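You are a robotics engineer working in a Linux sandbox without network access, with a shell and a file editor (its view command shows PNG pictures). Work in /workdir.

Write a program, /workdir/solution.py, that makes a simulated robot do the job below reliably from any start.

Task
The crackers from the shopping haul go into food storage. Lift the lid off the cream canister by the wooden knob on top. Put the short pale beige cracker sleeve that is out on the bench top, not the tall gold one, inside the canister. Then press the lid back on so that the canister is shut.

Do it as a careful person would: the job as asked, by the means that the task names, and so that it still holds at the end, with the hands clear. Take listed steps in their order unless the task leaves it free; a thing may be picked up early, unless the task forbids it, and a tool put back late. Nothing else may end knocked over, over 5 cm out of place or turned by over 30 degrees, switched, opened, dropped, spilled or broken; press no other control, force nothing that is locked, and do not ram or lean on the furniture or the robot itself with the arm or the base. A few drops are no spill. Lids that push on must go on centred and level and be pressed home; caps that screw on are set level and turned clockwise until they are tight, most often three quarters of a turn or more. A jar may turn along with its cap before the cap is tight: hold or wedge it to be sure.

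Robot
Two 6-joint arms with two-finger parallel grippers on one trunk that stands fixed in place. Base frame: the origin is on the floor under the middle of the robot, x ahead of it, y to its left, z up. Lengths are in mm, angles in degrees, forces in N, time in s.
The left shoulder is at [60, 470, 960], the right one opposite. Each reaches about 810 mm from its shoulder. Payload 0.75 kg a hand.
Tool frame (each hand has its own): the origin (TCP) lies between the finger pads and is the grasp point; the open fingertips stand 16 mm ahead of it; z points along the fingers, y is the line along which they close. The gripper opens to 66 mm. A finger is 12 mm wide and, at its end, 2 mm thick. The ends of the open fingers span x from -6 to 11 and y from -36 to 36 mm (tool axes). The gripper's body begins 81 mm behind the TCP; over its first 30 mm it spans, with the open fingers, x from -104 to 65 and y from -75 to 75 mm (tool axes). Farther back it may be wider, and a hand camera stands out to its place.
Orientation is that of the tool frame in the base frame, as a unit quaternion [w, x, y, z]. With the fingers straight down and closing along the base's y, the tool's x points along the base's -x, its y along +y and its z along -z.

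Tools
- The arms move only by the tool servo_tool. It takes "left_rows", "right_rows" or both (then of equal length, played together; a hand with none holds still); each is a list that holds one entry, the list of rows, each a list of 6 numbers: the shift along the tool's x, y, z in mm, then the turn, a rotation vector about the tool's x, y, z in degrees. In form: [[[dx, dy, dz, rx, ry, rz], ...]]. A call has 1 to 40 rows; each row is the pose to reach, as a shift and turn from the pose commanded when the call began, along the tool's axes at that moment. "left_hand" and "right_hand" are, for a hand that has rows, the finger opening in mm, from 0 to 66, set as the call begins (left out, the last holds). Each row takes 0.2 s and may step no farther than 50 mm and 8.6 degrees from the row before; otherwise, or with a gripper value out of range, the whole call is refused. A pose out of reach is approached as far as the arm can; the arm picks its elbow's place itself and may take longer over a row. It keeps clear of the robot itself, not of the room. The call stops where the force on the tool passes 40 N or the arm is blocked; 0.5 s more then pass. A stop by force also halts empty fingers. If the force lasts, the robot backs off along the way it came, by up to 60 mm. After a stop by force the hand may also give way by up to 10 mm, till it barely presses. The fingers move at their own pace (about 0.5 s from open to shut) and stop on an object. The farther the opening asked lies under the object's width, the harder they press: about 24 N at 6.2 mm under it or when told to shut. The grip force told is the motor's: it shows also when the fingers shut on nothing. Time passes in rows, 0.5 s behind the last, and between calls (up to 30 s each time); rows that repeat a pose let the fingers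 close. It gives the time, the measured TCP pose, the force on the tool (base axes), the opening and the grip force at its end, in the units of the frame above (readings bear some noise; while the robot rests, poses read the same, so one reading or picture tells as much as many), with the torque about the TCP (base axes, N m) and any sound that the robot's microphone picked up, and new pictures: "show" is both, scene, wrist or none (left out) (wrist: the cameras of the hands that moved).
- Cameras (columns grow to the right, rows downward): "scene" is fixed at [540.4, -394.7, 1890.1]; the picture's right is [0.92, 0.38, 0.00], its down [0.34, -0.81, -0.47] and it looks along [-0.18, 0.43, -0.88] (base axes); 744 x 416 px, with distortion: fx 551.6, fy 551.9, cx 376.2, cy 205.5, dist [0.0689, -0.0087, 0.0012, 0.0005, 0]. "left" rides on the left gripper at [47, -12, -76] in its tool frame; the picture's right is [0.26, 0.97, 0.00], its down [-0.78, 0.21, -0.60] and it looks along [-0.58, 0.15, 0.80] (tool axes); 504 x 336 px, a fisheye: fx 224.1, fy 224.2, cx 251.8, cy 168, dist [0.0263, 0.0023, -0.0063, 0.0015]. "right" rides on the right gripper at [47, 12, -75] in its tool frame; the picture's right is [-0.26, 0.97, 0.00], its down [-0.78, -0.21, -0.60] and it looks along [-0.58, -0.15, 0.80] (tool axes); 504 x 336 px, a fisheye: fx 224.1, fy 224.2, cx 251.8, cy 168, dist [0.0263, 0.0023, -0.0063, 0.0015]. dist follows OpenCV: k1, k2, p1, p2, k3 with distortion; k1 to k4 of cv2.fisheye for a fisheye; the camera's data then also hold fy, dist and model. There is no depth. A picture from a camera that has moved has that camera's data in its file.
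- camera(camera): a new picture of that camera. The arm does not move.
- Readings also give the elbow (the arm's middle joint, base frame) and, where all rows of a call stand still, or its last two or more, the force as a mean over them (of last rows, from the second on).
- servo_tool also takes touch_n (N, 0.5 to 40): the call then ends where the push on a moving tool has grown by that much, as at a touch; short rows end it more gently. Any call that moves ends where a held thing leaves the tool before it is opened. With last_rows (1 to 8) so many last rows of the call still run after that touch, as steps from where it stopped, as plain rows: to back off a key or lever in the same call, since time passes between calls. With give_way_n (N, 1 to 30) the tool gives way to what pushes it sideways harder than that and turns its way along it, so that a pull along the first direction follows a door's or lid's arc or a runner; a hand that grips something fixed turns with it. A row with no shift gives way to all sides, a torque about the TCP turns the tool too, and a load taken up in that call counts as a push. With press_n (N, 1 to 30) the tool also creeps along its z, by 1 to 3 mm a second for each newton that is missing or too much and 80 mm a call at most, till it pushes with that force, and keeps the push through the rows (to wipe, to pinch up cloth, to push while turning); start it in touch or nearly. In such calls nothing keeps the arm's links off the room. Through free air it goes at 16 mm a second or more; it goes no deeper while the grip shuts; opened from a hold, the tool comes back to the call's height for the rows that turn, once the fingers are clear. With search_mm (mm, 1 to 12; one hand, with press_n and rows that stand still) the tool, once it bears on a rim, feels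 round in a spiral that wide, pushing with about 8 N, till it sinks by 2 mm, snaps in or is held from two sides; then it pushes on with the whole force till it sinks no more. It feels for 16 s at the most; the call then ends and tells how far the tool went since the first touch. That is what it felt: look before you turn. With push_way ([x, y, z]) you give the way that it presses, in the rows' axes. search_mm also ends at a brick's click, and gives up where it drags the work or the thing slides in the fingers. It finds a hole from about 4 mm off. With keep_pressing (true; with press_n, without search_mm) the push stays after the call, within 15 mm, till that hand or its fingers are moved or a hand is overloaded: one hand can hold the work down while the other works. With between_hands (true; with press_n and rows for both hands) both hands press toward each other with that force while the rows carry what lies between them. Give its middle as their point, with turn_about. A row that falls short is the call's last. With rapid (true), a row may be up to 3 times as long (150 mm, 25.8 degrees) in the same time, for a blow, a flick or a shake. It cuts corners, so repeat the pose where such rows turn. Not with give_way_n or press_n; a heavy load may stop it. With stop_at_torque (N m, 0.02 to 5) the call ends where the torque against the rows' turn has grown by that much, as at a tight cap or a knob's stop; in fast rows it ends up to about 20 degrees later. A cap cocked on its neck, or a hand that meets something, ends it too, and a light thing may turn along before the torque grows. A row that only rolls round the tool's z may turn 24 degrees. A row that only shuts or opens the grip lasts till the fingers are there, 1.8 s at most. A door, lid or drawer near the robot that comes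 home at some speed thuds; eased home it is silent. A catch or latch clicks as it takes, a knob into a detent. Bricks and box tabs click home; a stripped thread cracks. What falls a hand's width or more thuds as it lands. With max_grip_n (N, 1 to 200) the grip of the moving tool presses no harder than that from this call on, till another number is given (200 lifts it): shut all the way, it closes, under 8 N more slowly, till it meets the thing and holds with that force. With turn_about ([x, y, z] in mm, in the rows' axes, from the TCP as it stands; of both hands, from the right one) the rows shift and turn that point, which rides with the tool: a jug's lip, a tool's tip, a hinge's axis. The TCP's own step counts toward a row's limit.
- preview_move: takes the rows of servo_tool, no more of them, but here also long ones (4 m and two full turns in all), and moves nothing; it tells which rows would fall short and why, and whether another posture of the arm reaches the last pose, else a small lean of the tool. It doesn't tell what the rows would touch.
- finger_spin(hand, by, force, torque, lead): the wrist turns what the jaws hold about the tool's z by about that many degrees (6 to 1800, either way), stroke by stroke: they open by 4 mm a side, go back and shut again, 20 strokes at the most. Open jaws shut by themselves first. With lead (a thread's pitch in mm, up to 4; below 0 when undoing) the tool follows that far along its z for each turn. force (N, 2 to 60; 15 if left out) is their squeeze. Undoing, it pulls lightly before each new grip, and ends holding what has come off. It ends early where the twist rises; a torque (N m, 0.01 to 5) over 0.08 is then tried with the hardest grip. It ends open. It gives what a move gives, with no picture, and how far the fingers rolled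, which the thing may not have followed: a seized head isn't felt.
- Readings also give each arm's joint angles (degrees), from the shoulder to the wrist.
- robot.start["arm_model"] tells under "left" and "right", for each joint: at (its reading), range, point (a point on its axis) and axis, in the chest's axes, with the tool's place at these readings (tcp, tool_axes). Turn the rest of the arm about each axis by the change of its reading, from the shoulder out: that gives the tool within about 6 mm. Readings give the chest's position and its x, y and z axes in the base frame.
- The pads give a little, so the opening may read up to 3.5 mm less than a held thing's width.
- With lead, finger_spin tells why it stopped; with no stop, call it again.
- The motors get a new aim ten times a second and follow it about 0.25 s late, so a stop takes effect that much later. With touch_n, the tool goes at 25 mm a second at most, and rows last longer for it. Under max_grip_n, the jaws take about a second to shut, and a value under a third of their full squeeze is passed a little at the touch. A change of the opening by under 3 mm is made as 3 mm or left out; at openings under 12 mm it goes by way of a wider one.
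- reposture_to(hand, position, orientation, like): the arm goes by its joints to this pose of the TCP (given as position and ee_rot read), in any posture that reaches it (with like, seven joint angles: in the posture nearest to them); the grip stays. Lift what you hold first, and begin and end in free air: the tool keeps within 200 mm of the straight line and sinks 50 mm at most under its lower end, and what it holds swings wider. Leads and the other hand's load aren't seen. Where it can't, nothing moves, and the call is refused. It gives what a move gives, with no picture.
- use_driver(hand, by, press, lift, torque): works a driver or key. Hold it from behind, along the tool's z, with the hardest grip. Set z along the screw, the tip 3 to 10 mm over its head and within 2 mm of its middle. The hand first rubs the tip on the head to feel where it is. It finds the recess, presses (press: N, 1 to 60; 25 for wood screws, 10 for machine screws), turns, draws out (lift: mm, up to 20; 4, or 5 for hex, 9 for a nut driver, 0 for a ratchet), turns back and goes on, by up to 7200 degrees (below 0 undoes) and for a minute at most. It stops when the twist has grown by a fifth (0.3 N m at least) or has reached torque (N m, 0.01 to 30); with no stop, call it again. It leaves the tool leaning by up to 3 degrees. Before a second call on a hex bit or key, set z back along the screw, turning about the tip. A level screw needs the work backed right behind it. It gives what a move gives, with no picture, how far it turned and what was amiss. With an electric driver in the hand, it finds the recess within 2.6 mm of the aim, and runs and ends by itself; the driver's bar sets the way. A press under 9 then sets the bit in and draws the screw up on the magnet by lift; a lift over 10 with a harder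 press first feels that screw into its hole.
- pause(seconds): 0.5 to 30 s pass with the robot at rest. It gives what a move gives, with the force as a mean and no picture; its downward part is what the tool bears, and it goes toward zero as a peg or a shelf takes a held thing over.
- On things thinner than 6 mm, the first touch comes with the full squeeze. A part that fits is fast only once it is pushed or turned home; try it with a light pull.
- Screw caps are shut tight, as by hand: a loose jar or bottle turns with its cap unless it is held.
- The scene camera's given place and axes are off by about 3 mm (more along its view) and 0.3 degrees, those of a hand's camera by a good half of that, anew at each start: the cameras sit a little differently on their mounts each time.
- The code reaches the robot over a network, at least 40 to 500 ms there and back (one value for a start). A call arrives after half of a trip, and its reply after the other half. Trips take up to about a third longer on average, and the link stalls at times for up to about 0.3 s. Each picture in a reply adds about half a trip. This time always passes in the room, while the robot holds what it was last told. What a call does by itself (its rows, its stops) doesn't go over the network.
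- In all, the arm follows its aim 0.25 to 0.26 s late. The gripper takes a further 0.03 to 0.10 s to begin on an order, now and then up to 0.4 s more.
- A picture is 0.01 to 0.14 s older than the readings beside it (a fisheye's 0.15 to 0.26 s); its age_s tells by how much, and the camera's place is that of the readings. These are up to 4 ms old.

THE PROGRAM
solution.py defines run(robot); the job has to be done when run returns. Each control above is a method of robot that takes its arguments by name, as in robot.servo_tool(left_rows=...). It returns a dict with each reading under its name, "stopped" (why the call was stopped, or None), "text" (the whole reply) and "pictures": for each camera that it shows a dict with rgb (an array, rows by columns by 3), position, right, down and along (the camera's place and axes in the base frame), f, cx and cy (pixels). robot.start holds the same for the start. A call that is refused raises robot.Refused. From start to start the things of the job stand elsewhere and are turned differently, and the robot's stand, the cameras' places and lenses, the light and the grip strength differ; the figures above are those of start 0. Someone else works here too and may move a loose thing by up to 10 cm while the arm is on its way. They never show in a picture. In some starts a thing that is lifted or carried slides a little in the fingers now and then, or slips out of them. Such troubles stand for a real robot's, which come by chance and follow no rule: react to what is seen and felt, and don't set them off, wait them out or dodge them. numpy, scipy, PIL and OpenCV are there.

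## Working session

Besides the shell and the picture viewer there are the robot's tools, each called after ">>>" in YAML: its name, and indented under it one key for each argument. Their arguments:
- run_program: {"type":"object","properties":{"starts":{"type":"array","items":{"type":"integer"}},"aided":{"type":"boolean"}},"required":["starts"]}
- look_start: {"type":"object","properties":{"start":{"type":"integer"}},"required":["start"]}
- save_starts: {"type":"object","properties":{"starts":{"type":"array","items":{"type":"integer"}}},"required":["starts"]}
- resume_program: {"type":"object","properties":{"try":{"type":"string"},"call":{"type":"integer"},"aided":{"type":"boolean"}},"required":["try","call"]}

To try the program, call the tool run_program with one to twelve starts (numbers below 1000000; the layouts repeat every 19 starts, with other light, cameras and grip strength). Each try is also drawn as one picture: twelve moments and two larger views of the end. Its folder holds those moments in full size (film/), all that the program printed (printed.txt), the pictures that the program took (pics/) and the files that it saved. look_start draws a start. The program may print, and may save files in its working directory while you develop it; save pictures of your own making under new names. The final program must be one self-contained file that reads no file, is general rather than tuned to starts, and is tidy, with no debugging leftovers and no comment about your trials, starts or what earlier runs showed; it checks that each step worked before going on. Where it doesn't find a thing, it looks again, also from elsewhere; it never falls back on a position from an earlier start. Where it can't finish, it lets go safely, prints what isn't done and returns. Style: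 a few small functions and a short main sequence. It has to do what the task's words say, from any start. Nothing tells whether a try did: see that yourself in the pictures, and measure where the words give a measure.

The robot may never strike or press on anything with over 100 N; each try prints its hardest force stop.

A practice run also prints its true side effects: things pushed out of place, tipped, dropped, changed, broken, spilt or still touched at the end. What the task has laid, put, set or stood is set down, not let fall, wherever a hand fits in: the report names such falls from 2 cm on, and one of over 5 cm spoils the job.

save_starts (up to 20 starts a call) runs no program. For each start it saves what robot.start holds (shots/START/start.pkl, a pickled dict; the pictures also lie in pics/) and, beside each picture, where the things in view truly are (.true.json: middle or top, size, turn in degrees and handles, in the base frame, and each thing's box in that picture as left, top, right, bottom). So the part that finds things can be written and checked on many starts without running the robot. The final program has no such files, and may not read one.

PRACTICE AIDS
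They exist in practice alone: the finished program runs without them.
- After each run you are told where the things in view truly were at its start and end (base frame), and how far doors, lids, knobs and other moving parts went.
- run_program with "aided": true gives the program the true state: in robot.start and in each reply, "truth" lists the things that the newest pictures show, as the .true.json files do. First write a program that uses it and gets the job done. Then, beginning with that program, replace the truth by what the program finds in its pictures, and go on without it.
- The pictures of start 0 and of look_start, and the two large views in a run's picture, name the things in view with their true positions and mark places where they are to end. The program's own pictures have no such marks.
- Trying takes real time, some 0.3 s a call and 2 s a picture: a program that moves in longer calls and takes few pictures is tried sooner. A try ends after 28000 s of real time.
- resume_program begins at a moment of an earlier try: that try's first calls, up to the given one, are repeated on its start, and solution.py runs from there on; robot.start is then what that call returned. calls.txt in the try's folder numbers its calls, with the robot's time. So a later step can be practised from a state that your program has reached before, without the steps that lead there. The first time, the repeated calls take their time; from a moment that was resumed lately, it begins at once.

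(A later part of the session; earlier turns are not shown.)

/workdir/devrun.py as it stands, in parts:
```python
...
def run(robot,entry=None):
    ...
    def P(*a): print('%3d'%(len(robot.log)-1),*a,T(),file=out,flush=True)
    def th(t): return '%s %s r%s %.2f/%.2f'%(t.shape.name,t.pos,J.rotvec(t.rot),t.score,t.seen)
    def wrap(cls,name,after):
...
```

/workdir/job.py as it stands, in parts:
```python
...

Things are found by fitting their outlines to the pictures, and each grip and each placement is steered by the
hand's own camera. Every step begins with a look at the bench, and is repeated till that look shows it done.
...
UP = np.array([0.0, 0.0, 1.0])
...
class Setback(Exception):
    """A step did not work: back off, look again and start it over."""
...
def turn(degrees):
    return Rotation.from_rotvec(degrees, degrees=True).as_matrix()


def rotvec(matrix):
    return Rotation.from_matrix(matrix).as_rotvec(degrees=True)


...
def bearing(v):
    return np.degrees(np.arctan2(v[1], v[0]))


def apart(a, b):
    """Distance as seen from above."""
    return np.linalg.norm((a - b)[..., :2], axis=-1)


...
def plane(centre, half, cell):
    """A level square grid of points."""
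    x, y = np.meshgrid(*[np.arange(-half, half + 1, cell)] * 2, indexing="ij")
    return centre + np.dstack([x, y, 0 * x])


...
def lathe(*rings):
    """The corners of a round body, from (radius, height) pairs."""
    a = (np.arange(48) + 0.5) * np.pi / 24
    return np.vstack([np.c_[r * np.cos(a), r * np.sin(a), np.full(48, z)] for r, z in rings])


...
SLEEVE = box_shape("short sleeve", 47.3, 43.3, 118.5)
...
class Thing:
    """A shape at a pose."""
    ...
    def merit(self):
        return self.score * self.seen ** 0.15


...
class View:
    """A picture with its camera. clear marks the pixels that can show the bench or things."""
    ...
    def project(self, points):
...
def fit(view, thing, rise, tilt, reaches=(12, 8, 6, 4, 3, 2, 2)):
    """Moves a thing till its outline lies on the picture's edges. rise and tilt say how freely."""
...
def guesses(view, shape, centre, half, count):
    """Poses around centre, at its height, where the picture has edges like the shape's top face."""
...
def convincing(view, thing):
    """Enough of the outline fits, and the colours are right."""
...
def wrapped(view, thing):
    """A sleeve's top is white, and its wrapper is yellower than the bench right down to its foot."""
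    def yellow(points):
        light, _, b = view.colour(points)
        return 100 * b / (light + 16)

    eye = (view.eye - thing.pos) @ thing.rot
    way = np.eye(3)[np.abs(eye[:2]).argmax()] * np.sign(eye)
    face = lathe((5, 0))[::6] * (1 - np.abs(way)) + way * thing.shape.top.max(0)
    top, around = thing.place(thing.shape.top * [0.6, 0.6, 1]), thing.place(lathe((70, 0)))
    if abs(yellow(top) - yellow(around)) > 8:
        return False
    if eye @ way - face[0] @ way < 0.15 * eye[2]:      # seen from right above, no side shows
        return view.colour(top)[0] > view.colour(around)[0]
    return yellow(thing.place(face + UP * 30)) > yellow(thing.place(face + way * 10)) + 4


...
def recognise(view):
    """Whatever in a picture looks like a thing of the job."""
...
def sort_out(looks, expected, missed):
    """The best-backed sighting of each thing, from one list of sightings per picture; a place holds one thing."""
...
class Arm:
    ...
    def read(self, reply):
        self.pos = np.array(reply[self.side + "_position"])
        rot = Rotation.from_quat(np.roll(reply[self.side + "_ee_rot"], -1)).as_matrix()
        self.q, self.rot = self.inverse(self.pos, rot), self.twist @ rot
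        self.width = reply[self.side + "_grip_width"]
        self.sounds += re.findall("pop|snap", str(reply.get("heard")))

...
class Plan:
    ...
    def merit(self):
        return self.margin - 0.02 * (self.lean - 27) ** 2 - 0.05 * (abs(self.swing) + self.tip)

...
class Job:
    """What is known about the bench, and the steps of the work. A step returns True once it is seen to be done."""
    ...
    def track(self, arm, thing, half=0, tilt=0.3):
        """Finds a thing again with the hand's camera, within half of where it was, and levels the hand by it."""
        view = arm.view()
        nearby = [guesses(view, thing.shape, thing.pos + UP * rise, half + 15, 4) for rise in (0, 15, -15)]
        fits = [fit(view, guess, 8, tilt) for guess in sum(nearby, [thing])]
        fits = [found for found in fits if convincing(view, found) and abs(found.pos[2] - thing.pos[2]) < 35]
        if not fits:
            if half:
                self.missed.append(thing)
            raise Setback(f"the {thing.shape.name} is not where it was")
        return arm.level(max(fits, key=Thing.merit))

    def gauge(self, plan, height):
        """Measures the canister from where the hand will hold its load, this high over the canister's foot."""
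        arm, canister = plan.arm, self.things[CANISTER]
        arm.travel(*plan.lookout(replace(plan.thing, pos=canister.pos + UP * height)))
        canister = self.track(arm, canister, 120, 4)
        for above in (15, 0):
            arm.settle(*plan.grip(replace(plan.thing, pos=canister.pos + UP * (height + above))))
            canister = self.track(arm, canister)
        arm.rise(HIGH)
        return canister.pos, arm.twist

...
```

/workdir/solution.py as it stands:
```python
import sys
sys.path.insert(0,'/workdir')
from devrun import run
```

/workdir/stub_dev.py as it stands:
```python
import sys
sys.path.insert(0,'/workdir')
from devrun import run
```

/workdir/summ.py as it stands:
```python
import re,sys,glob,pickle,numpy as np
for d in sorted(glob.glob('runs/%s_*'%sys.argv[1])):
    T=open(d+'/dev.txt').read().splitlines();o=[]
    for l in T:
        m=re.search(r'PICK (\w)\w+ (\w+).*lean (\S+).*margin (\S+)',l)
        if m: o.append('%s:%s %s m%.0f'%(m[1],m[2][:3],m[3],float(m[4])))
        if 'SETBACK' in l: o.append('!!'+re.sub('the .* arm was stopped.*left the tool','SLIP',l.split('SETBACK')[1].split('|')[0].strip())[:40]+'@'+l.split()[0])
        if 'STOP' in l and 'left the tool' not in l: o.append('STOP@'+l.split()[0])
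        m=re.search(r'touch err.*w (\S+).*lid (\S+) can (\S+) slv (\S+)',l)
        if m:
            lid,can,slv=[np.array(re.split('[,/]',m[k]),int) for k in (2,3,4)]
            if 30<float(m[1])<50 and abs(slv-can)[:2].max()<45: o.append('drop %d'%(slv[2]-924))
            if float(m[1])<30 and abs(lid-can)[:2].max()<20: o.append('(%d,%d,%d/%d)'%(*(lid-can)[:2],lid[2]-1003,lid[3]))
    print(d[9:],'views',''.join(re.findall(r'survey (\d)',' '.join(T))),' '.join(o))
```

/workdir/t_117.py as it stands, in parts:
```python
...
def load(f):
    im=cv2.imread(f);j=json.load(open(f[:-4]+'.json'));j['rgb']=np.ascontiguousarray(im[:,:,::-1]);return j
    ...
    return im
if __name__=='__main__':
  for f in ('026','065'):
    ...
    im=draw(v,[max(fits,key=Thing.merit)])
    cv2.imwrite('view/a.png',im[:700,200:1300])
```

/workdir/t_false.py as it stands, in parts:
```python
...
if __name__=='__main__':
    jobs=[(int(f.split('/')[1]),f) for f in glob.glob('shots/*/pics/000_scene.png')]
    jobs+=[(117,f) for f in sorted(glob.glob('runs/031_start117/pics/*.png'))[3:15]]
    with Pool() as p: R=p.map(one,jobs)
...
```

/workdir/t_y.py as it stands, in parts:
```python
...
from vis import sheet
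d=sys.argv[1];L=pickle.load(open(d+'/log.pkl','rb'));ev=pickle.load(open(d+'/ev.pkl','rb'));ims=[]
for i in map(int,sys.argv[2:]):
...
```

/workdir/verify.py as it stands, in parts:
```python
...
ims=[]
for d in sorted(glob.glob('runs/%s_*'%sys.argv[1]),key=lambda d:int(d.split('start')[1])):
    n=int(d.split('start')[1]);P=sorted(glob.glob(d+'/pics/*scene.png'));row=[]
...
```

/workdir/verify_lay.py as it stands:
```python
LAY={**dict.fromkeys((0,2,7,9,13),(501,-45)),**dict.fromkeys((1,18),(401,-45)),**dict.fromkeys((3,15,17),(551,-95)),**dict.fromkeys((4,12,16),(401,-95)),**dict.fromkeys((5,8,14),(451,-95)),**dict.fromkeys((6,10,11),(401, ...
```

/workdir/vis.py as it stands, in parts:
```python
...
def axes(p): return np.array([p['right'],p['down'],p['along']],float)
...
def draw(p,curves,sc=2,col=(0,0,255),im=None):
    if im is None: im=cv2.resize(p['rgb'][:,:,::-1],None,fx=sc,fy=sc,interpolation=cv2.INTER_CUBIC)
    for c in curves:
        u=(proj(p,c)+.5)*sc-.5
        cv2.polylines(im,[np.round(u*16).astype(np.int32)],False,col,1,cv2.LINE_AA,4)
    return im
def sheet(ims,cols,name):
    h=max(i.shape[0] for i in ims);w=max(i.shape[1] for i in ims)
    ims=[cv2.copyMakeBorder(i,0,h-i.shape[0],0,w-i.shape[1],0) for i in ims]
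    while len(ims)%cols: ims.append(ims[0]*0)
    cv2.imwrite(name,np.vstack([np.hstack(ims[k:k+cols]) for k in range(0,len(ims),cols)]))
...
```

```bash
cd /workdir && cp job.py solution.py; python summ.py 040 | cut -c1-330; grep -v touch runs/040_start117/dev.txt | sed -n 1,36p | cut -c1-215; echo; grep -B3 -A1 SETBACK runs/040_start359/dev.txt | cut -c1-215
```

```text
start117 views 3533333333 r:lid 40+0 m22 l:sho 44+0 m22 r:sho 52+22 m22 !!the short sleeve has moved@95 r:sho 44+22 m16 !!the short sleeve has moved@113 r:sho 44+22 m22 !!the short sleeve has moved@131 r:sho 44+22 m20 !!the short sleeve has moved@150 r:sho 44+12 m17 !!the short sleeve has moved@168 r:sho 44+12 m16 !!the short sl
start240 views 3333333 r:lid 32+0 m22 l:sho 30+0 m22 r:sho 30+22 m22 drop 15 r:lid 32+0 m22 (0,1,1/0) (0,0,0/0)
start272 views 3333333 r:lid 32+0 m22 l:sho 30+0 m22 r:sho 30+12 m22 drop 11 r:lid 32+0 m22 (0,0,3/1) (0,0,0/1)
start294 views 3333333 r:lid 40+0 m22 l:sho 30+0 m22 r:sho 37+22 m21 drop 17 r:lid 40+0 m22 (0,1,2/1) (0,0,0/0)
start309 views 3333333 r:lid 32+0 m22 l:sho 30+0 m22 r:sho 37+22 m22 drop 13 r:lid 32+0 m22 (2,-1,13/1) (-2,2,35/2) (0,0,3/1) (-1,0,0/1)
start313 views 3333333 r:lid 40+0 m22 l:sho 30+0 m22 r:sho 37+22 m21 drop 18 r:lid 40+0 m22 (0,1,3/0) (0,0,0/0)
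start338 views 3333333 r:lid 40+0 m22 l:sho 44+0 m20 r:sho 44+22 m22 drop 17 r:lid 40+0 m22 (0,1,5/0) (0,0,0/0)
start359 views 335333333 r:lid 40+0 m22 l:sho 44+0 m18 !!the short sleeve has moved@54 l:sho 60+0 m8 !!the short sleeve has moved@64 l:sho 44+0 m22 r:sho 44+22 m22 drop 21 r:lid 40+0 m22 (0,0,16/2) (2,-1,37/3) (0,-1,7/0) (0,1,1/0) (0,0,0/0)
 11 survey 3 views 4.1s lid [556 -94 981] 1.20; short [536 106 860] 1.05; tall  [548 284 860] 0.92; canis [556 -94 860] 1.20  | lid 551,-95,1003/0 can 551,-95,927/0 slv 531,105,920/0
 11 PICK right lid az 59 lean 40+0 swing 0 margin 22.0 goal [ 556.2 -278.9  860. ]  | lid 551,-95,1003/0 can 551,-95,927/0 slv 531,105,920/0
 14    see lid [557.8 -92.6 979.3] r[-0.6 -2.   0. ] 0.88/0.52 tcp [ 508.6 -164.6 1127.4] q2 55  | lid 551,-95,1003/0 can 551,-95,927/0 slv 531,105,920/0
 18    see lid [552.  -90.9 981.5] r[ 1.  -0.4  0. ] 0.91/0.55 tcp [ 550.6  -96.8 1068.5] q2 45  | lid 551,-95,1003/0 can 551,-95,927/0 slv 531,105,920/0
 20    see lid [551.6 -92.  983.2] r[ 0.6 -0.4  0. ] 0.94/0.52 tcp [ 546.5  -97.5 1032.2] q2 55  | lid 551,-95,1003/0 can 551,-95,927/0 slv 531,105,920/0
 22    see lid [551.3 -92.9 982. ] r[-0.6  0.2  0. ] 0.99/0.49 tcp [ 546.4  -97.8 1033.6] q2 55  | lid 551,-95,1003/0 can 551,-95,927/0 slv 531,105,920/0
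 25    held lid [552.7 -92.1 982.5] r[ 1.6  2.6 -0. ] 0.88/0.30 in hand [-20.1   0.1  36.7] w 19.8  | lid 554,-96,1003/0 can 554,-96,928/0 slv 531,105,920/0
 29    held lid [ 552.3 -278.6  873.9] r[ 0.3  2.5 -0.5] 0.90/0.38 in hand [-20.9   0.   38.1] w 19.8  | lid 554,-279,899/2 can 553,-97,927/0 slv 531,105,920/0
 47 survey 5 views 7.4s lid [ 549 -274  860] 1.18; short [545 103 860] 1.25; tall  [549 283 860] 1.19; canis [ 572 -107  860] 1.41  | lid 552,-274,882/0 can 553,-97,927/0 slv 531,105,920/0
 52 survey 3 views 4.6s lid [ 560 -286  860] 1.17; short [544 114 860] 1.15; tall  [541 287 860] 1.04; canis [554 -81 860] 1.22  | lid 552,-274,882/0 can 553,-97,927/0 slv 531,105,920/0
 52 PICK left short sleeve az 1 lean 44+0 swing 0 margin 22.0 goal [476.3  16.1 860. ]  | lid 552,-274,882/0 can 553,-97,927/0 slv 531,105,920/0
 55    see short sleeve [543.8  96.  861.5] r[-1.4 -1.9  2. ] 0.98/1.00 tcp [ 454.6  104.6 1128.8] q2 52  | lid 552,-274,882/0 can 553,-97,927/0 slv 531,105,920/0
 59    see short sleeve [530.9  98.3 862.2] r[-0.   0.   1.2] 0.99/1.00 tcp [ 533.3  100.1 1000.5] q2 59  | lid 552,-274,882/0 can 553,-97,927/0 slv 531,105,920/0
 62    see short sleeve [530.3  98.6 862.1] r[  -0.    -0.  -178.8] 0.97/1.00 tcp [ 530.6   97.9 1005.8] q2 58  | lid 552,-274,882/0 can 553,-97,927/0 slv 531,105,920/0
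 64    see short sleeve [530.4  96.6 861.7] r[   0.    -0.  -179.4] 0.97/0.90 tcp [530.6  98.2 969.4] q2 63  | lid 552,-274,882/0 can 553,-97,927/0 slv 531,105,920/0
 67    held short sleeve [529.9  97.3 862.3] r[  -0.1   -0.  -179. ] 0.98/1.00 in hand [-68.7  -0.3  68.5] w 43.1  | lid 552,-274,882/0 can 553,-97,927/0 slv 531,105,920/0
 71    held short sleeve [463.3  -0.6 877.4] r[   0.2    0.7 -179. ] 1.00/1.00 in hand [-68.4  -0.4  68.5] w 43.1  | lid 552,-274,882/0 can 553,-97,927/0 slv 464,6,934/1
 83 survey 3 views 3.8s lid [ 601 -255  860] 0.90; short [484  11 860] 1.18; tall  [545 285 860] 1.02; canis [555 -82 860] 1.26  | lid 552,-274,882/0 can 553,-97,927/0 slv 466,6,920/0
 86    see canister [551.  -87.8 862.4] r[-0.6 -0.5  0. ] 0.92/0.96 tcp [ 428.6  -73.6 1132.4] q2 74  | lid 552,-274,882/0 can 553,-97,927/0 slv 466,6,920/0
 90    see canister [550.6 -90.7 863.6] r[ 0. -0.  0.] 0.97/0.85 tcp [ 548.8  -84.  1056.2] q2 49  | lid 552,-274,882/0 can 553,-97,927/0 slv 466,6,920/0
 92    see canister [550.1 -90.5 863.2] r[ 0. -0.  0.] 1.00/0.78 tcp [ 550.7  -89.9 1039.3] q2 52  | lid 552,-274,882/0 can 553,-97,927/0 slv 466,6,920/0
 93 PICK right short sleeve az 1 lean 52+22 swing 0 margin 21.9 goal [550.  -90.6 863.2]  | lid 552,-274,882/0 can 553,-97,927/0 slv 466,6,920/0
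 95    see short sleeve [418.   14.5 872. ] r[-4.7 -1.9 89.6] 0.84/0.62 tcp [ 358.    13.6 1127.8] q2 54  | lid 552,-274,882/0 can 553,-97,927/0 slv 466,6,920/0
 95 SETBACK the short sleeve has moved  | lid 552,-274,882/0 can 553,-97,927/0 slv 466,6,920/0
102 survey 3 views 3.9s lid [ 561 -283  860] 1.07; short [399  22 860] 1.96; tall  [542 286 860] 1.02; canis [555 -83 860] 1.25  | lid 552,-274,882/0 can 553,-97,927/0 slv 466,6,920/0
105    see canister [553.5 -87.8 863.6] r[-0.4 -1.   0. ] 0.87/0.98 tcp [ 436.9  -79.3 1129. ] q2 68  | lid 552,-274,882/0 can 553,-97,927/0 slv 466,6,920/0
108    see canister [551.3 -91.8 863.4] r[ 0. -0.  0.] 0.95/0.86 tcp [ 548.3  -85.  1052.7] q2 39  | lid 552,-274,882/0 can 553,-97,927/0 slv 466,6,920/0
110    see canister [550.9 -91.7 863.1] r[ 0. -0.  0.] 0.96/0.79 tcp [ 550.7  -90.6 1040.4] q2 43  | lid 552,-274,882/0 can 553,-97,927/0 slv 466,6,920/0
111 PICK right short sleeve az 360 lean 44+22 swing 0 margin 16.1 goal [550.8 -91.8 863.1]  | lid 552,-274,882/0 can 553,-97,927/0 slv 466,6,920/0
113    see short sleeve [444.8  15.7 835.7] r[ 0.7 -1.1 95.1] 0.78/0.87 tcp [ 282.4   24.  1128.1] q2 47  | lid 552,-274,882/0 can 553,-97,927/0 slv 466,6,920/0
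113 SETBACK the short sleeve has moved  | lid 552,-274,882/0 can 553,-97,927/0 slv 466,6,920/0
120 survey 3 views 4.6s lid [ 605 -252  860] 0.94; short [444  10 860] 2.26; tall  [531 290 860] 1.00; canis [550 -88 860] 1.13  | lid 552,-274,882/0 can 553,-97,927/0 slv 466,6,920/0
123    see canister [552.4 -87.4 863. ] r[-0.4 -0.9  0. ] 0.89/0.95 tcp [ 432.   -92.6 1130. ] q2 76  | lid 552,-274,882/0 can 553,-97,927/0 slv 466,6,920/0
126    see canister [551.6 -91.7 863.3] r[ 0. -0. -0.] 0.96/0.85 tcp [ 547.3  -84.4 1053.2] q2 43  | lid 552,-274,882/0 can 553,-97,927/0 slv 466,6,920/0
128    see canister [551.3 -92.  863.4] r[ 0. -0.  0.] 0.97/0.80 tcp [ 551.5  -90.3 1041.1] q2 47  | lid 552,-274,882/0 can 553,-97,927/0 slv 466,6,920/0
129 PICK right short sleeve az 365 lean 44+22 swing 0 margin 22.0 goal [551.3 -92.1 863.4]  | lid 552,-274,882/0 can 553,-97,927/0 slv 466,6,920/0

 51 survey 5 views 7.2s lid [ 548 -283  860] 1.48; short [527  82 860] 1.28; tall  [519 212 860] 0.72; canis [553 -96 860] 1.75  | lid 545,-280,882/0 can 550,-95,927/0 slv 531,105,920/0
 51 PICK left short sleeve az 1 lean 44+0 swing 0 margin 18.5 goal [469.2   0.3 860. ]  | lid 545,-280,882/0 can 550,-95,927/0 slv 531,105,920/0
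 54    see short sleeve [585.2 -28.5 874.9] r[-5.7  1.9 26.1] 0.79/0.48 tcp [ 442.4   78.8 1127. ] q2 46  | lid 545,-280,882/0 can 550,-95,927/0 slv 531,105,920/0
 54 SETBACK the short sleeve has moved  | lid 545,-280,882/0 can 550,-95,927/0 slv 531,105,920/0
 61 survey 3 views 3.9s lid [ 548 -283  860] 1.35; short [588  -2 860] 1.89; tall  [533 276 860] 0.78; canis [553 -96 860] 1.56  | lid 545,-280,882/0 can 550,-95,927/0 slv 531,105,920/0
 61 PICK left short sleeve az 296 lean 60+0 swing -15 margin 7.7 goal [469.2  -6.4 860. ]  | lid 545,-280,882/0 can 550,-95,927/0 slv 531,105,920/0
 64    see short sleeve [536.2 100.5 874.9] r[-2.2 -0.9 87. ] 0.98/0.42 tcp [ 547.2  101.9 1129.6] q2 57  | lid 545,-280,882/0 can 550,-95,927/0 slv 531,105,920/0
 64 SETBACK the short sleeve has moved  | lid 545,-280,882/0 can 550,-95,927/0 slv 531,105,920/0
 72 survey 3 views 4.1s lid [ 548 -284  860] 1.38; short [527 104 860] 2.15; tall  [519 282 860] 0.88; canis [553 -96 860] 1.53  | lid 545,-280,882/0 can 550,-95,927/0 slv 531,105,920/0
```

```bash
cd /workdir && cat > t_glare.py <<'E'
import sys,pickle,cv2,numpy as np,job as J
from job import *
from vis import sheet
from t_117 import draw
np.set_printoptions(precision=1,suppress=True,linewidth=200)
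def cases(d):
    """(index, view, thing, half, tilt) for every track call of a logged run"""
    L=pickle.load(open(d+'/log.pkl','rb'));E=pickle.load(open(d+'/ev.pkl','rb'))
    views={e[0]:e for e in E if e[1]=='view'}
    for e in E:
        if e[1]=='track' and e[0] in views:
            _,_,tw,pos,clear=views[e[0]];pic=list(L[e[0]]['pictures'].values())[0]
            def mk(pic=pic,tw=tw,pos=pos,clear=clear):
                v=J.View(pic);v.eye,v.axes=pos+tw@(v.eye-pos),v.axes@tw.T;v.clear=clear.astype(np.float32);return v
            yield e[0],mk,J.Thing(getattr(J,e[2]),e[3],e[4]),e[5],e[6],L[e[0]]
if __name__=='__main__':
  ims=[]
  for d,idx in (('runs/040_start117',(95,113,131,150)),('runs/040_start359',(54,64))):
    for i,mk,thing,half,tilt,rep in cases(d):
        if i not in idx: continue
        view=mk()
        nearby=[guesses(view,thing.shape,thing.pos+UP*r,half+15,4) for r in (0,15,-15)]
        fits=[fit(view,g,8,tilt) for g in sum(nearby,[thing])]
        fits=sorted([f for f in fits if convincing(view,f) and abs(f.pos[2]-thing.pos[2])<35],key=lambda f:-f.merit())
        print(i,thing.pos,[('%s %.2f/%.2f'%(f.pos.round(),f.score,f.seen)) for f in fits[:3]])
        im=draw(view,fits[:1],2)[:400,260:760];cv2.putText(im,str(i),(5,20),0,.6,(0,0,255),2);ims.append(cv2.resize(im,(425,340)))
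  sheet(ims,3,'view/a.png')
E
python t_glare.py
```

```text
95 [484.3  11.5 860. ] ['[418.  14. 872.] 0.84/0.62', '[423.  16. 854.] 0.81/0.65', '[430.  12. 837.] 0.76/0.78']
113 [399.   22.4 860. ] ['[445.  16. 836.] 0.78/0.87', '[420.  14. 853.] 0.76/0.88', '[423.  18. 853.] 0.82/0.53']
131 [443.7  10.  860. ] ['[417.  18. 870.] 0.87/0.65', '[418.  17. 875.] 0.86/0.68', '[361. -57. 844.] 0.77/1.00']
150 [402.7  12.4 860. ] ['[435. -40. 862.] 0.75/0.81', '[446.  19. 829.] 0.72/0.85', '[417. -33. 890.] 0.71/0.70']
54 [526.6  82.1 860. ] ['[585. -29. 875.] 0.79/0.48', '[533. 223. 831.] 0.73/0.75', '[580. -26. 874.] 0.77/0.46']
64 [587.7  -2.2 860. ] ['[536. 100. 875.] 0.98/0.42', '[535. 101. 859.] 0.95/0.43', '[536. 100. 860.] 0.93/0.45']
```

View /workdir/view/a.png

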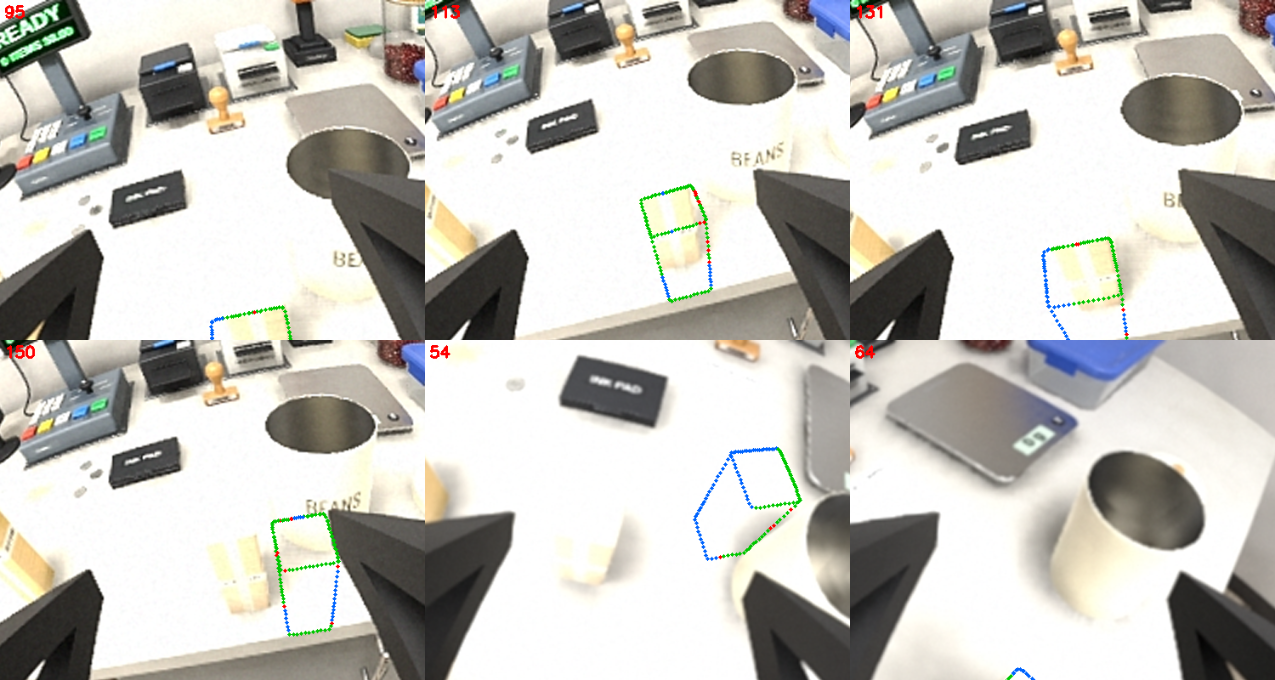

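```bash
cd /workdir && cat > t_track2.py <<'E'
import sys,glob,pickle,cv2,time,numpy as np,job as J
from job import *
from multiprocessing import Pool
from t_glare import cases
np.set_printoptions(precision=0,suppress=True,linewidth=200)
def one(d):
    cv2.setNumThreads(1);out=[]
    for i,mk,thing,half,tilt,rep in cases(d):
        if thing.shape is not SLEEVE: continue
        view=mk();t0=time.process_time()
        nearby=[guesses(view,thing.shape,thing.pos+UP*r,half+15,4) for r in (0,15,-15)]
        ok=lambda f:convincing(view,f) and abs(f.pos[2]-thing.pos[2])<35
        old=[f for f in (fit(view,g,8,tilt) for g in sum(nearby,[thing])) if ok(f)]
        t1=time.process_time()
        more=[f for f in (fit(view,replace(thing,pos=p),8,tilt) for p in plane(thing.pos,30,15).reshape(-1,3)) if ok(f)] if half else []
        tr=[t for t in rep.get('truth',[]) if 'chicken' in t['name']] if isinstance(rep.get('truth'),list) else []
        out.append((d[5:],i,half,thing.pos,[(f.pos,f.score,f.seen,wrapped(view,f),k<len(old),rotvec(f.rot)) for k,f in enumerate(old+more)],t1-t0,time.process_time()-t1))
    return out
if __name__=='__main__':
    D=[d for r in ('025','029','040') for d in sorted(glob.glob('runs/%s_*'%r))]
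    with Pool() as p: R=sum(p.map(one,D),[])
    pickle.dump(R,open('track2.pkl','wb'))
    print(len(R),np.mean([r[5] for r in R]),np.max([r[6] for r in R]))
    m=lambda f:f[1]*f[2]**.15
    nw=0
    for d,i,half,pos,F,_,_ in R:
        o=max([f for f in F if f[4]],key=m,default=None);n=max(F,key=lambda f:m(f)+.2*f[3],default=None)
        if o is None or np.linalg.norm(o[0]-n[0])>4 or not n[3]:
            print(d,i,half,pos,'old',o and '%s %.2f/%.2f %d'%o[:4],'new',n and '%s %.2f/%.2f %d'%n[:4])
E
time python t_track2.py
```

```text
269 0.13196402570260218 0.21873674400000098
025_start73 51 0 [379. 105. 854.] old [377. 106. 858.] 1.00/1.00 0 new [377. 106. 858.] 1.00/1.00 0
025_start74 50 0 [532. 103. 857.] old [530. 103. 861.] 1.00/1.00 0 new [530. 103. 861.] 1.00/1.00 0
025_start74 52 0 [530. 103. 861.] old [530. 103. 861.] 1.00/1.00 0 new [535. 102. 851.] 0.86/1.00 1
025_start75 49 0 [392. 144. 857.] old [385. 146. 864.] 0.98/1.00 0 new [385. 146. 864.] 0.98/1.00 0
025_start75 51 0 [385. 146. 864.] old [385. 146. 863.] 0.97/1.00 0 new [385. 146. 863.] 0.97/1.00 0
025_start75 53 0 [385. 146. 863.] old [384. 144. 863.] 0.98/0.95 0 new [384. 144. 863.] 0.98/0.95 0
025_start76 54 0 [485. 163. 847.] old [483. 162. 852.] 1.00/1.00 0 new [483. 162. 852.] 1.00/1.00 0
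025_start77 54 0 [376. 146. 859.] old [372. 144. 864.] 1.00/1.00 0 new [372. 144. 864.] 1.00/1.00 0
025_start78 48 0 [485. 153. 859.] old [482. 151. 863.] 0.98/1.00 0 new [482. 151. 863.] 0.98/1.00 0
025_start78 51 0 [481. 151. 863.] old [481. 151. 863.] 0.99/1.00 0 new [481. 151. 863.] 0.99/1.00 0
025_start79 49 0 [533. 105. 862.] old [529. 101. 864.] 1.00/1.00 0 new [534.  99. 855.] 0.82/1.00 1
025_start80 51 0 [384. 118. 853.] old [384. 115. 857.] 1.00/1.00 0 new [384. 115. 857.] 1.00/1.00 0
025_start80 53 0 [384. 115. 857.] old [384. 115. 857.] 1.00/1.00 0 new [384. 115. 857.] 1.00/1.00 0
025_start80 55 0 [384. 115. 857.] old [384. 116. 856.] 1.00/0.94 0 new [384. 116. 856.] 1.00/0.94 0
025_start81 49 0 [438. 112. 856.] old [435. 110. 860.] 1.00/1.00 0 new [435. 110. 860.] 1.00/1.00 0
025_start81 51 0 [435. 110. 860.] old [435. 110. 859.] 1.00/1.00 0 new [435. 110. 859.] 1.00/1.00 0
025_start82 49 0 [382.  55. 855.] old [380.  55. 859.] 0.98/1.00 0 new [380.  55. 859.] 0.98/1.00 0
025_start82 52 0 [380.  55. 859.] old [380.  56. 859.] 1.00/1.00 0 new [380.  56. 859.] 1.00/1.00 0
025_start83 55 0 [483. 156. 853.] old [481. 157. 857.] 1.00/1.00 0 new [481. 157. 857.] 1.00/1.00 0
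025_start83 57 0 [481. 157. 857.] old [481. 157. 856.] 1.00/0.90 0 new [481. 157. 856.] 1.00/0.90 0
029_start100 49 0 [438. 113. 856.] old [436. 110. 858.] 1.00/1.00 0 new [436. 110. 858.] 1.00/1.00 0
029_start100 55 0 [436. 110. 859.] old [436. 109. 858.] 1.00/0.92 0 new [436. 109. 858.] 1.00/0.92 0
029_start101 49 0 [381.  57. 854.] old [379.  57. 859.] 0.98/1.00 0 new [379.  57. 859.] 0.98/1.00 0
029_start101 51 0 [379.  57. 859.] old [379.  57. 859.] 0.98/1.00 0 new [379.  57. 859.] 0.98/1.00 0
029_start101 53 0 [379.  57. 859.] old [379.  57. 858.] 1.00/0.93 0 new [379.  62. 865.] 0.84/0.82 1
029_start101 55 0 [379.  57. 858.] old [379.  57. 858.] 0.99/0.90 0 new [383.  56. 850.] 0.79/0.90 1
029_start101 91 0 [335. -21. 861.] old [337. -22. 859.] 1.00/1.00 0 new [342. -21. 850.] 0.89/1.00 1
029_start102 56 0 [483. 156. 853.] old [481. 157. 854.] 1.00/1.00 0 new [481. 157. 854.] 1.00/1.00 0
029_start102 58 0 [481. 157. 854.] old [480. 157. 854.] 1.00/0.93 0 new [480. 157. 854.] 1.00/0.93 0
029_start103 49 0 [438. 106. 858.] old [434. 102. 862.] 0.96/1.00 0 new [434. 102. 862.] 0.96/1.00 0
029_start103 52 0 [434. 102. 862.] old [434. 102. 862.] 0.99/1.00 0 new [434. 102. 862.] 0.99/1.00 0
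029_start104 50 0 [482. 157. 860.] old [479. 158. 863.] 1.00/1.00 0 new [479. 158. 863.] 1.00/1.00 0
029_start86 49 0 [385.  57. 858.] old [382.  53. 861.] 0.99/1.00 0 new [382.  53. 861.] 0.99/1.00 0
029_start86 51 0 [382.  53. 861.] old [382.  53. 861.] 0.98/1.00 0 new [382.  53. 861.] 0.98/1.00 0
029_start86 54 0 [382.  53. 861.] old [381.  52. 860.] 1.00/0.88 0 new [381.  52. 860.] 1.00/0.88 0
029_start86 56 0 [381.  52. 860.] old [381.  52. 860.] 1.00/0.90 0 new [385.  50. 853.] 0.81/0.88 1
029_start88 49 0 [379.  99. 851.] old [377. 102. 856.] 0.99/1.00 0 new [377. 102. 856.] 0.99/1.00 0
029_start88 51 0 [377. 102. 856.] old [377. 102. 857.] 1.00/1.00 0 new [377. 102. 857.] 1.00/1.00 0
029_start95 48 0 [479. 167. 855.] old [478. 167. 861.] 1.00/1.00 0 new [478. 167. 861.] 1.00/1.00 0
029_start95 50 0 [478. 167. 861.] old [478. 166. 861.] 0.98/1.00 0 new [478. 166. 861.] 0.98/1.00 0
029_start96 52 0 [374. 149. 854.] old [372. 146. 860.] 1.00/1.00 0 new [372. 146. 860.] 1.00/1.00 0
029_start96 55 0 [371. 146. 860.] old [371. 146. 860.] 1.00/1.00 0 new [371. 146. 860.] 1.00/1.00 0
029_start96 57 0 [371. 146. 860.] old [370. 146. 859.] 1.00/0.92 0 new [370. 146. 859.] 1.00/0.92 0
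029_start97 50 0 [485. 153. 863.] old [483. 151. 867.] 0.99/1.00 0 new [483. 151. 867.] 0.99/1.00 0
029_start97 52 0 [483. 151. 867.] old [482. 151. 867.] 0.98/1.00 0 new [482. 151. 867.] 0.98/1.00 0
029_start99 46 0 [383. 115. 848.] old [382. 112. 852.] 1.00/1.00 0 new [382. 112. 852.] 1.00/1.00 0
029_start99 49 0 [382. 112. 852.] old [382. 112. 853.] 0.99/1.00 0 new [382. 112. 853.] 0.99/1.00 0
040_start117 95 120 [484.  11. 860.] old [418.  14. 872.] 0.84/0.62 0 new [468.  14. 858.] 0.87/0.48 1
040_start117 113 120 [399.  22. 860.] old [445.  16. 836.] 0.78/0.87 0 new [423.  18. 853.] 0.82/0.53 1
040_start117 131 120 [444.  10. 860.] old [417.  18. 870.] 0.87/0.65 0 new [471.  18. 848.] 0.82/0.51 1
040_start117 150 120 [403.  12. 860.] old [435. -40. 862.] 0.75/0.81 0 new [435.  37. 851.] 0.94/0.53 0
040_start117 187 120 [475. -89. 860.] old [337. -82. 847.] 0.88/0.85 0 new [531. -83. 833.] 0.78/0.86 1
040_start117 206 120 [339. -81. 860.] old [441. -54. 848.] 0.72/0.68 0 new [441. -54. 848.] 0.72/0.68 0
040_start240 56 0 [378. 102. 861.] old [378. 101. 860.] 1.00/0.93 0 new [378. 101. 860.] 1.00/0.93 0
040_start272 49 0 [380.  56. 861.] old [380.  55. 859.] 1.00/0.93 0 new [380.  55. 859.] 1.00/0.93 0
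040_start272 86 0 [321. -21. 856.] old [321. -21. 857.] 0.96/1.00 0 new [319. -20. 851.] 0.91/0.81 1
040_start294 51 0 [482. 154. 855.] old [480. 154. 860.] 1.00/1.00 0 new [480. 154. 860.] 1.00/1.00 0
040_start294 54 0 [480. 154. 860.] old [480. 155. 859.] 1.00/0.96 0 new [480. 155. 859.] 1.00/0.96 0
040_start309 49 0 [438. 114. 858.] old [436. 112. 862.] 1.00/1.00 0 new [436. 112. 862.] 1.00/1.00 0
040_start313 51 0 [484. 152. 852.] old [482. 153. 854.] 1.00/1.00 0 new [482. 153. 854.] 1.00/1.00 0
040_start313 54 0 [482. 153. 854.] old [482. 153. 854.] 1.00/0.98 0 new [482. 153. 854.] 1.00/0.98 0
040_start338 51 0 [534. 103. 866.] old [532. 100. 867.] 0.99/1.00 0 new [531. 106. 877.] 0.81/0.98 1
040_start359 54 120 [527.  82. 860.] old [585. -29. 875.] 0.79/0.48 0 new [530.  96. 855.] 0.97/0.47 0
040_start359 75 120 [527. 104. 860.] old [521. 103. 883.] 0.79/0.51 0 new [528. 129. 866.] 0.91/0.27 1
040_start359 79 0 [515. 109. 881.] old [528. 103. 859.] 0.83/0.68 0 new [526. 101. 847.] 0.80/0.73 1
real	0m29.700s
user	0m54.726s
sys	0m1.396s
```

```bash
cd /workdir && cat > t_glare2.py <<'E'
import sys
from t_glare import *
ims=[]
for d,idx in (('runs/040_start117',(95,131)),('runs/040_start359',(54,75,79,82))):
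    for i,mk,thing,half,tilt,rep in cases(d):
        if i not in idx: continue
        view=mk()
        nearby=[guesses(view,thing.shape,thing.pos+UP*r,half+15,4) for r in (0,15,-15)]
        fits=[fit(view,g,8,tilt) for g in sum(nearby,[replace(thing,pos=p) for p in plane(thing.pos,30,15).reshape(-1,3)])]
        fits=sorted([f for f in fits if convincing(view,f) and abs(f.pos[2]-thing.pos[2])<35],key=lambda f:-f.merit()-.2*wrapped(view,f)*(half>0))
        print(i,thing.pos,[('%s y%.0f %.2f/%.2f %d'%(f.pos.round(),bearing(f.rot[:,0]),f.score,f.seen,wrapped(view,f))) for f in fits[:5]])
        view.pic=dict(view.pic,rgb=(255*(view.pic['rgb']/255.)**3).astype(np.uint8))
        c=(view.project(fits[0].pos+UP*90)*2).astype(int)
        im=cv2.copyMakeBorder(draw(view,fits[:1],2),220,220,220,220,0)[c[1]+50:c[1]+390,c[0]+8:c[0]+433];cv2.putText(im,str(i),(5,20),0,.6,(0,0,255),2);ims.append(im)
sheet(ims,3,'view/a.png')
E
python t_glare2.py
```

```text
95 [484.3  11.5 860. ] ['[468.  14. 858.] y2 0.87/0.48 1', '[469.  14. 856.] y2 0.87/0.48 1', '[473. -15. 862.] y-22 0.72/0.56 1', '[418.  14. 872.] y90 0.84/0.62 0', '[423.  16. 854.] y91 0.81/0.65 0']
131 [443.7  10.  860. ] ['[471.  18. 848.] y92 0.82/0.51 1', '[472.  18. 846.] y92 0.82/0.51 1', '[464.  -0. 865.] y94 0.77/0.62 1', '[464.  38. 860.] y100 0.85/0.25 1', '[417.  18. 870.] y94 0.87/0.65 0']
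54 [526.6  82.1 860. ] ['[530.  96. 855.] y1 0.97/0.47 0', '[530.  97. 856.] y2 0.96/0.48 0', '[507.  96. 862.] y0 0.73/0.31 1', '[567.  93. 865.] y1 0.94/0.36 0', '[543.  95. 875.] y0 0.85/0.42 0']
75 [527.4 104.5 860. ] ['[528. 129. 866.] y80 0.91/0.27 1', '[503.  91. 875.] y80 0.71/0.65 1', '[521. 103. 883.] y90 0.79/0.51 0', '[528.  96. 854.] y90 0.77/0.55 0', '[604.   1. 876.] y35 0.78/0.38 0']
79 [515.1 108.9 880.8] ['[528. 103. 859.] y2 0.83/0.68 0', '[526. 101. 847.] y92 0.80/0.73 1', '[508. 115. 900.] y1 0.82/0.48 0', '[522. 102. 857.] y-178 0.72/0.74 1', '[480. 127. 893.] y90 0.73/0.58 1']
```

View /workdir/view/a.png

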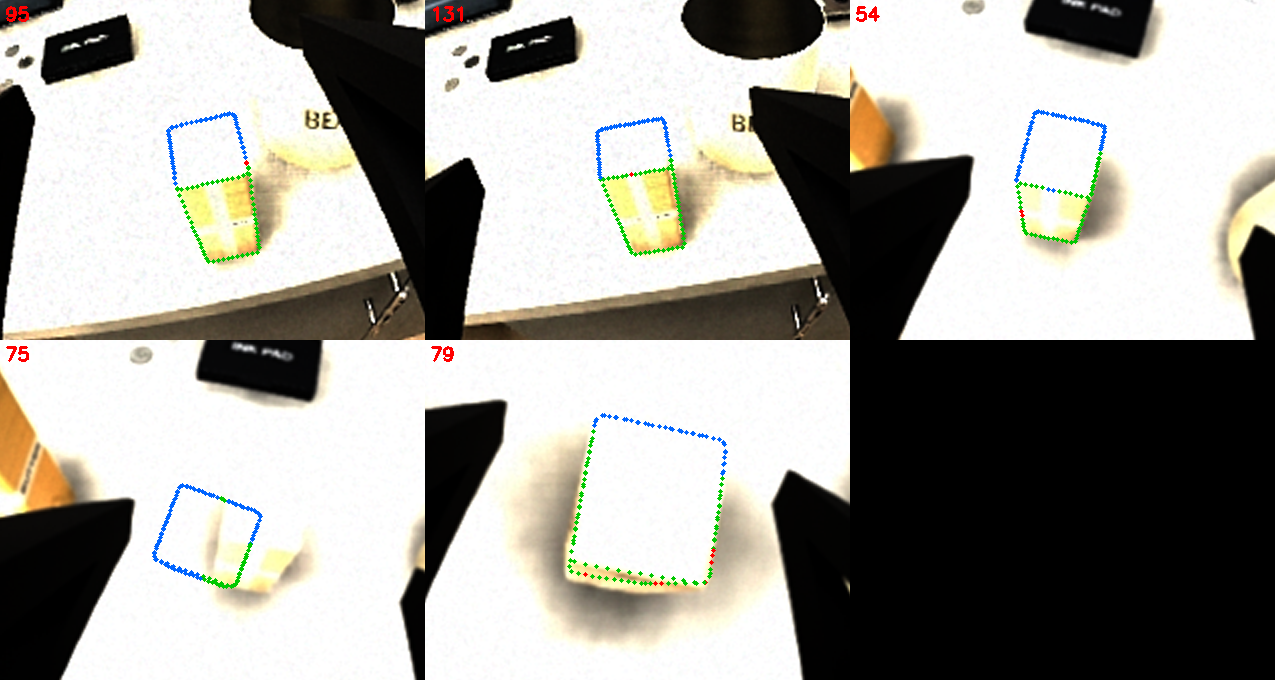

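```bash
cd /workdir && python - <<'E'
s=open('job.py').read()
a=s[s.index("        nearby = [guesses(view, thing.shape, thing.pos + UP * rise, half + 15, 4)"):s.index("    def gauge(")]
b='''        nearby = [guesses(view, thing.shape, thing.pos + UP * rise, half + 15, 4) for rise in (0, 15, -15)]
        around = [Thing(thing.shape, pos, turn(UP * quarter) @ thing.rot)      # for where glare hides its top
                  for pos in plane(thing.pos, half / 4, 15).reshape(-1, 3) for quarter in thing.shape.yaws[::9]]
        fits = [fit(view, guess, 8, tilt) for guess in sum(nearby, around)]
        fits = [found for found in fits if convincing(view, found) and abs(found.pos[2] - thing.pos[2]) < 35]
        if not fits:
            if half:
                self.missed.append(thing)
            raise Setback(f"the {thing.shape.name} is not where it was")
        side_shows = half > 0 and thing.shape is SLEEVE
        return arm.level(max(fits, key=lambda found: found.merit() + 0.15 * (side_shows and wrapped(view, found))))

'''
s=s.replace(a,b)
a="    face = lathe((5, 0))[::6] * (1 - np.abs(way))"
assert a in s
s=s.replace(a,"    face = lathe((13, 0))[::6] * (1 - np.abs(way))")
open('job.py','w').write(s)
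E
cat > t_track3.py <<'E'
import sys,glob,pickle,cv2,time,numpy as np,job as J
from job import *
from multiprocessing import Pool
from t_glare import cases
np.set_printoptions(precision=0,suppress=True,linewidth=200)
class A:
    def __init__(s,v): s.v=v
    def view(s): return s.v
    def level(s,t): return t
class Jb: missed=[]
def one(d):
    cv2.setNumThreads(1);out=[]
    E={e[0]:e for e in pickle.load(open(d+'/ev.pkl','rb')) if e[1]=='see'}
    for i,mk,thing,half,tilt,rep in cases(d):
        t0=time.process_time()
        try: n=Job.track(Jb,A(mk()),thing,half,tilt)
        except Setback: n=None
        o=E.get(i)
        out.append((d[5:],i,half,thing.shape.name,o and o[3],n and n.pos,n and n.score,n and n.seen,time.process_time()-t0))
    return out
if __name__=='__main__':
    D=[d for r in sys.argv[1:] for d in sorted(glob.glob('runs/%s_*'%r))]
    with Pool() as p: R=sum(p.map(one,D),[])
    print(len(R),np.max([r[-1] for r in R]))
    for r in R:
        if r[4] is None or r[5] is None or np.linalg.norm(r[4]-r[5])>(6 if r[2] else 2): print(*r[:6],'%.2f/%.2f'%r[6:8] if r[6] else '')
E
time python t_track3.py 025 029 040; python t_false.py job
```

```text
736 0.6825680009999999
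025_start83 13 120 lid [504. -41. 958.] [502. -51. 976.] 0.87/0.81
040_start117 95 120 short sleeve [418.  14. 872.] [468.  14. 858.] 0.87/0.48
040_start117 113 120 short sleeve [445.  16. 836.] [423.  18. 853.] 0.82/0.53
040_start117 131 120 short sleeve [417.  18. 870.] [468.  17. 859.] 0.92/0.49
040_start117 150 120 short sleeve [435. -40. 862.] [435.  37. 851.] 0.94/0.53
040_start117 187 120 short sleeve [337. -82. 847.] [531. -83. 833.] 0.78/0.86
040_start359 54 120 short sleeve [585. -29. 875.] [530.  96. 855.] 0.97/0.47
040_start359 75 120 short sleeve [521. 103. 883.] [527.  98. 867.] 0.93/0.52
lid found 185 of 191
short sleeve found 183 of 191
tall sleeve found 142 of 191
false [(220, '000_scene', ['lid@19,-83:0.63'])]
false sleeves 37
[('011_scene', ['sh', 'li']), ('/013_left', ['sh', 'ta']), ('016_right', []), ('/019_left', ['li', 'sh', 'ta']), ('026_right', ['sh']), ('032_scene', ['sh', 'li']), ('/034_left', ['li', 'sh', 'ta']), ('037_right', []), ('/040_left', ['li', 'sh', 'ta']), ('045_right', []), ('/051_left', ['li', 'sh', 'ta']), ('058_right', ['li', 'ta'])]
real	1m7.262s
user	2m6.523s
sys	0m3.387s
```

```bash
cd /workdir && cat > t_false2.py <<'E'
import sys,glob,json,cv2,numpy as np,importlib
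from multiprocessing import Pool
from verify_lay import LAY
import job,job_v7
def load(f):
    im=cv2.imread(f);j=json.load(open(f[:-4]+'.json'));j['rgb']=np.ascontiguousarray(im[:,:,::-1]);return j
def one(a):
    n,F=a;cv2.setNumThreads(1);o=[]
    C=np.array([*LAY[n%19],860.]);true={'lid':C,'short sleeve':C+[-20,200,0],'tall sleeve':C+[-10,370,0]}
    for J in (job_v7,job):
        looks=[]
        for f in F:
            v=J.View(load(f))
            if v.on_hand: v.clear=1-cv2.dilate((v.lab[...,0]<36).astype(np.float32),np.ones((7,7)))
            looks.append([t for t in J.recognise(v) if t.shape is not J.STOWED])
        T={t.shape.name:t for t in J.sort_out(looks,[],[]).values()}
        o.append(''.join('-' if k not in T else 'X' if J.apart(T[k].pos,p)>45 else 'o' if T[k].score>1 or k[0]=='t' else 'w' for k,p in true.items()))
    return n,o
if __name__=='__main__':
    jobs=[]
    for d in [d for r in ('027','030','031') for d in glob.glob('runs/%s_*'%r)]:
        P=sorted(glob.glob(d+'/pics/*.png'));jobs.append((int(d.split('start')[1]),P[3:6]))
    jobs+=[(int(f.split('/')[1]),[f]) for f in glob.glob('shots/*/pics/000_scene.png')]
    with Pool() as p: R=p.map(one,jobs)
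    from collections import Counter
    for part in (R[:36],R[36:]):
        print(Counter(r[1][0].replace('w','o') for r in part),Counter(r[1][1].replace('w','o') for r in part),[r for r in part if r[1][0]!=r[1][1]])
E
time python t_false2.py
```

```text
Counter({'ooo': 35, '-oo': 1}) Counter({'ooo': 36}) [(117, ['-oo', 'ooo'])]
Counter({'ooo': 135, 'oo-': 40, 'o--': 2, 'o-o': 1, '---': 1}) Counter({'ooo': 135, 'oo-': 40, 'o--': 2, 'o-o': 1, '---': 1}) []
real	5m24.036s
user	9m58.640s
sys	0m16.152s
```

```bash
cd /workdir && cp stub_dev.py solution.py && cp job.py job_v8.py
```

```text
(no output)
```

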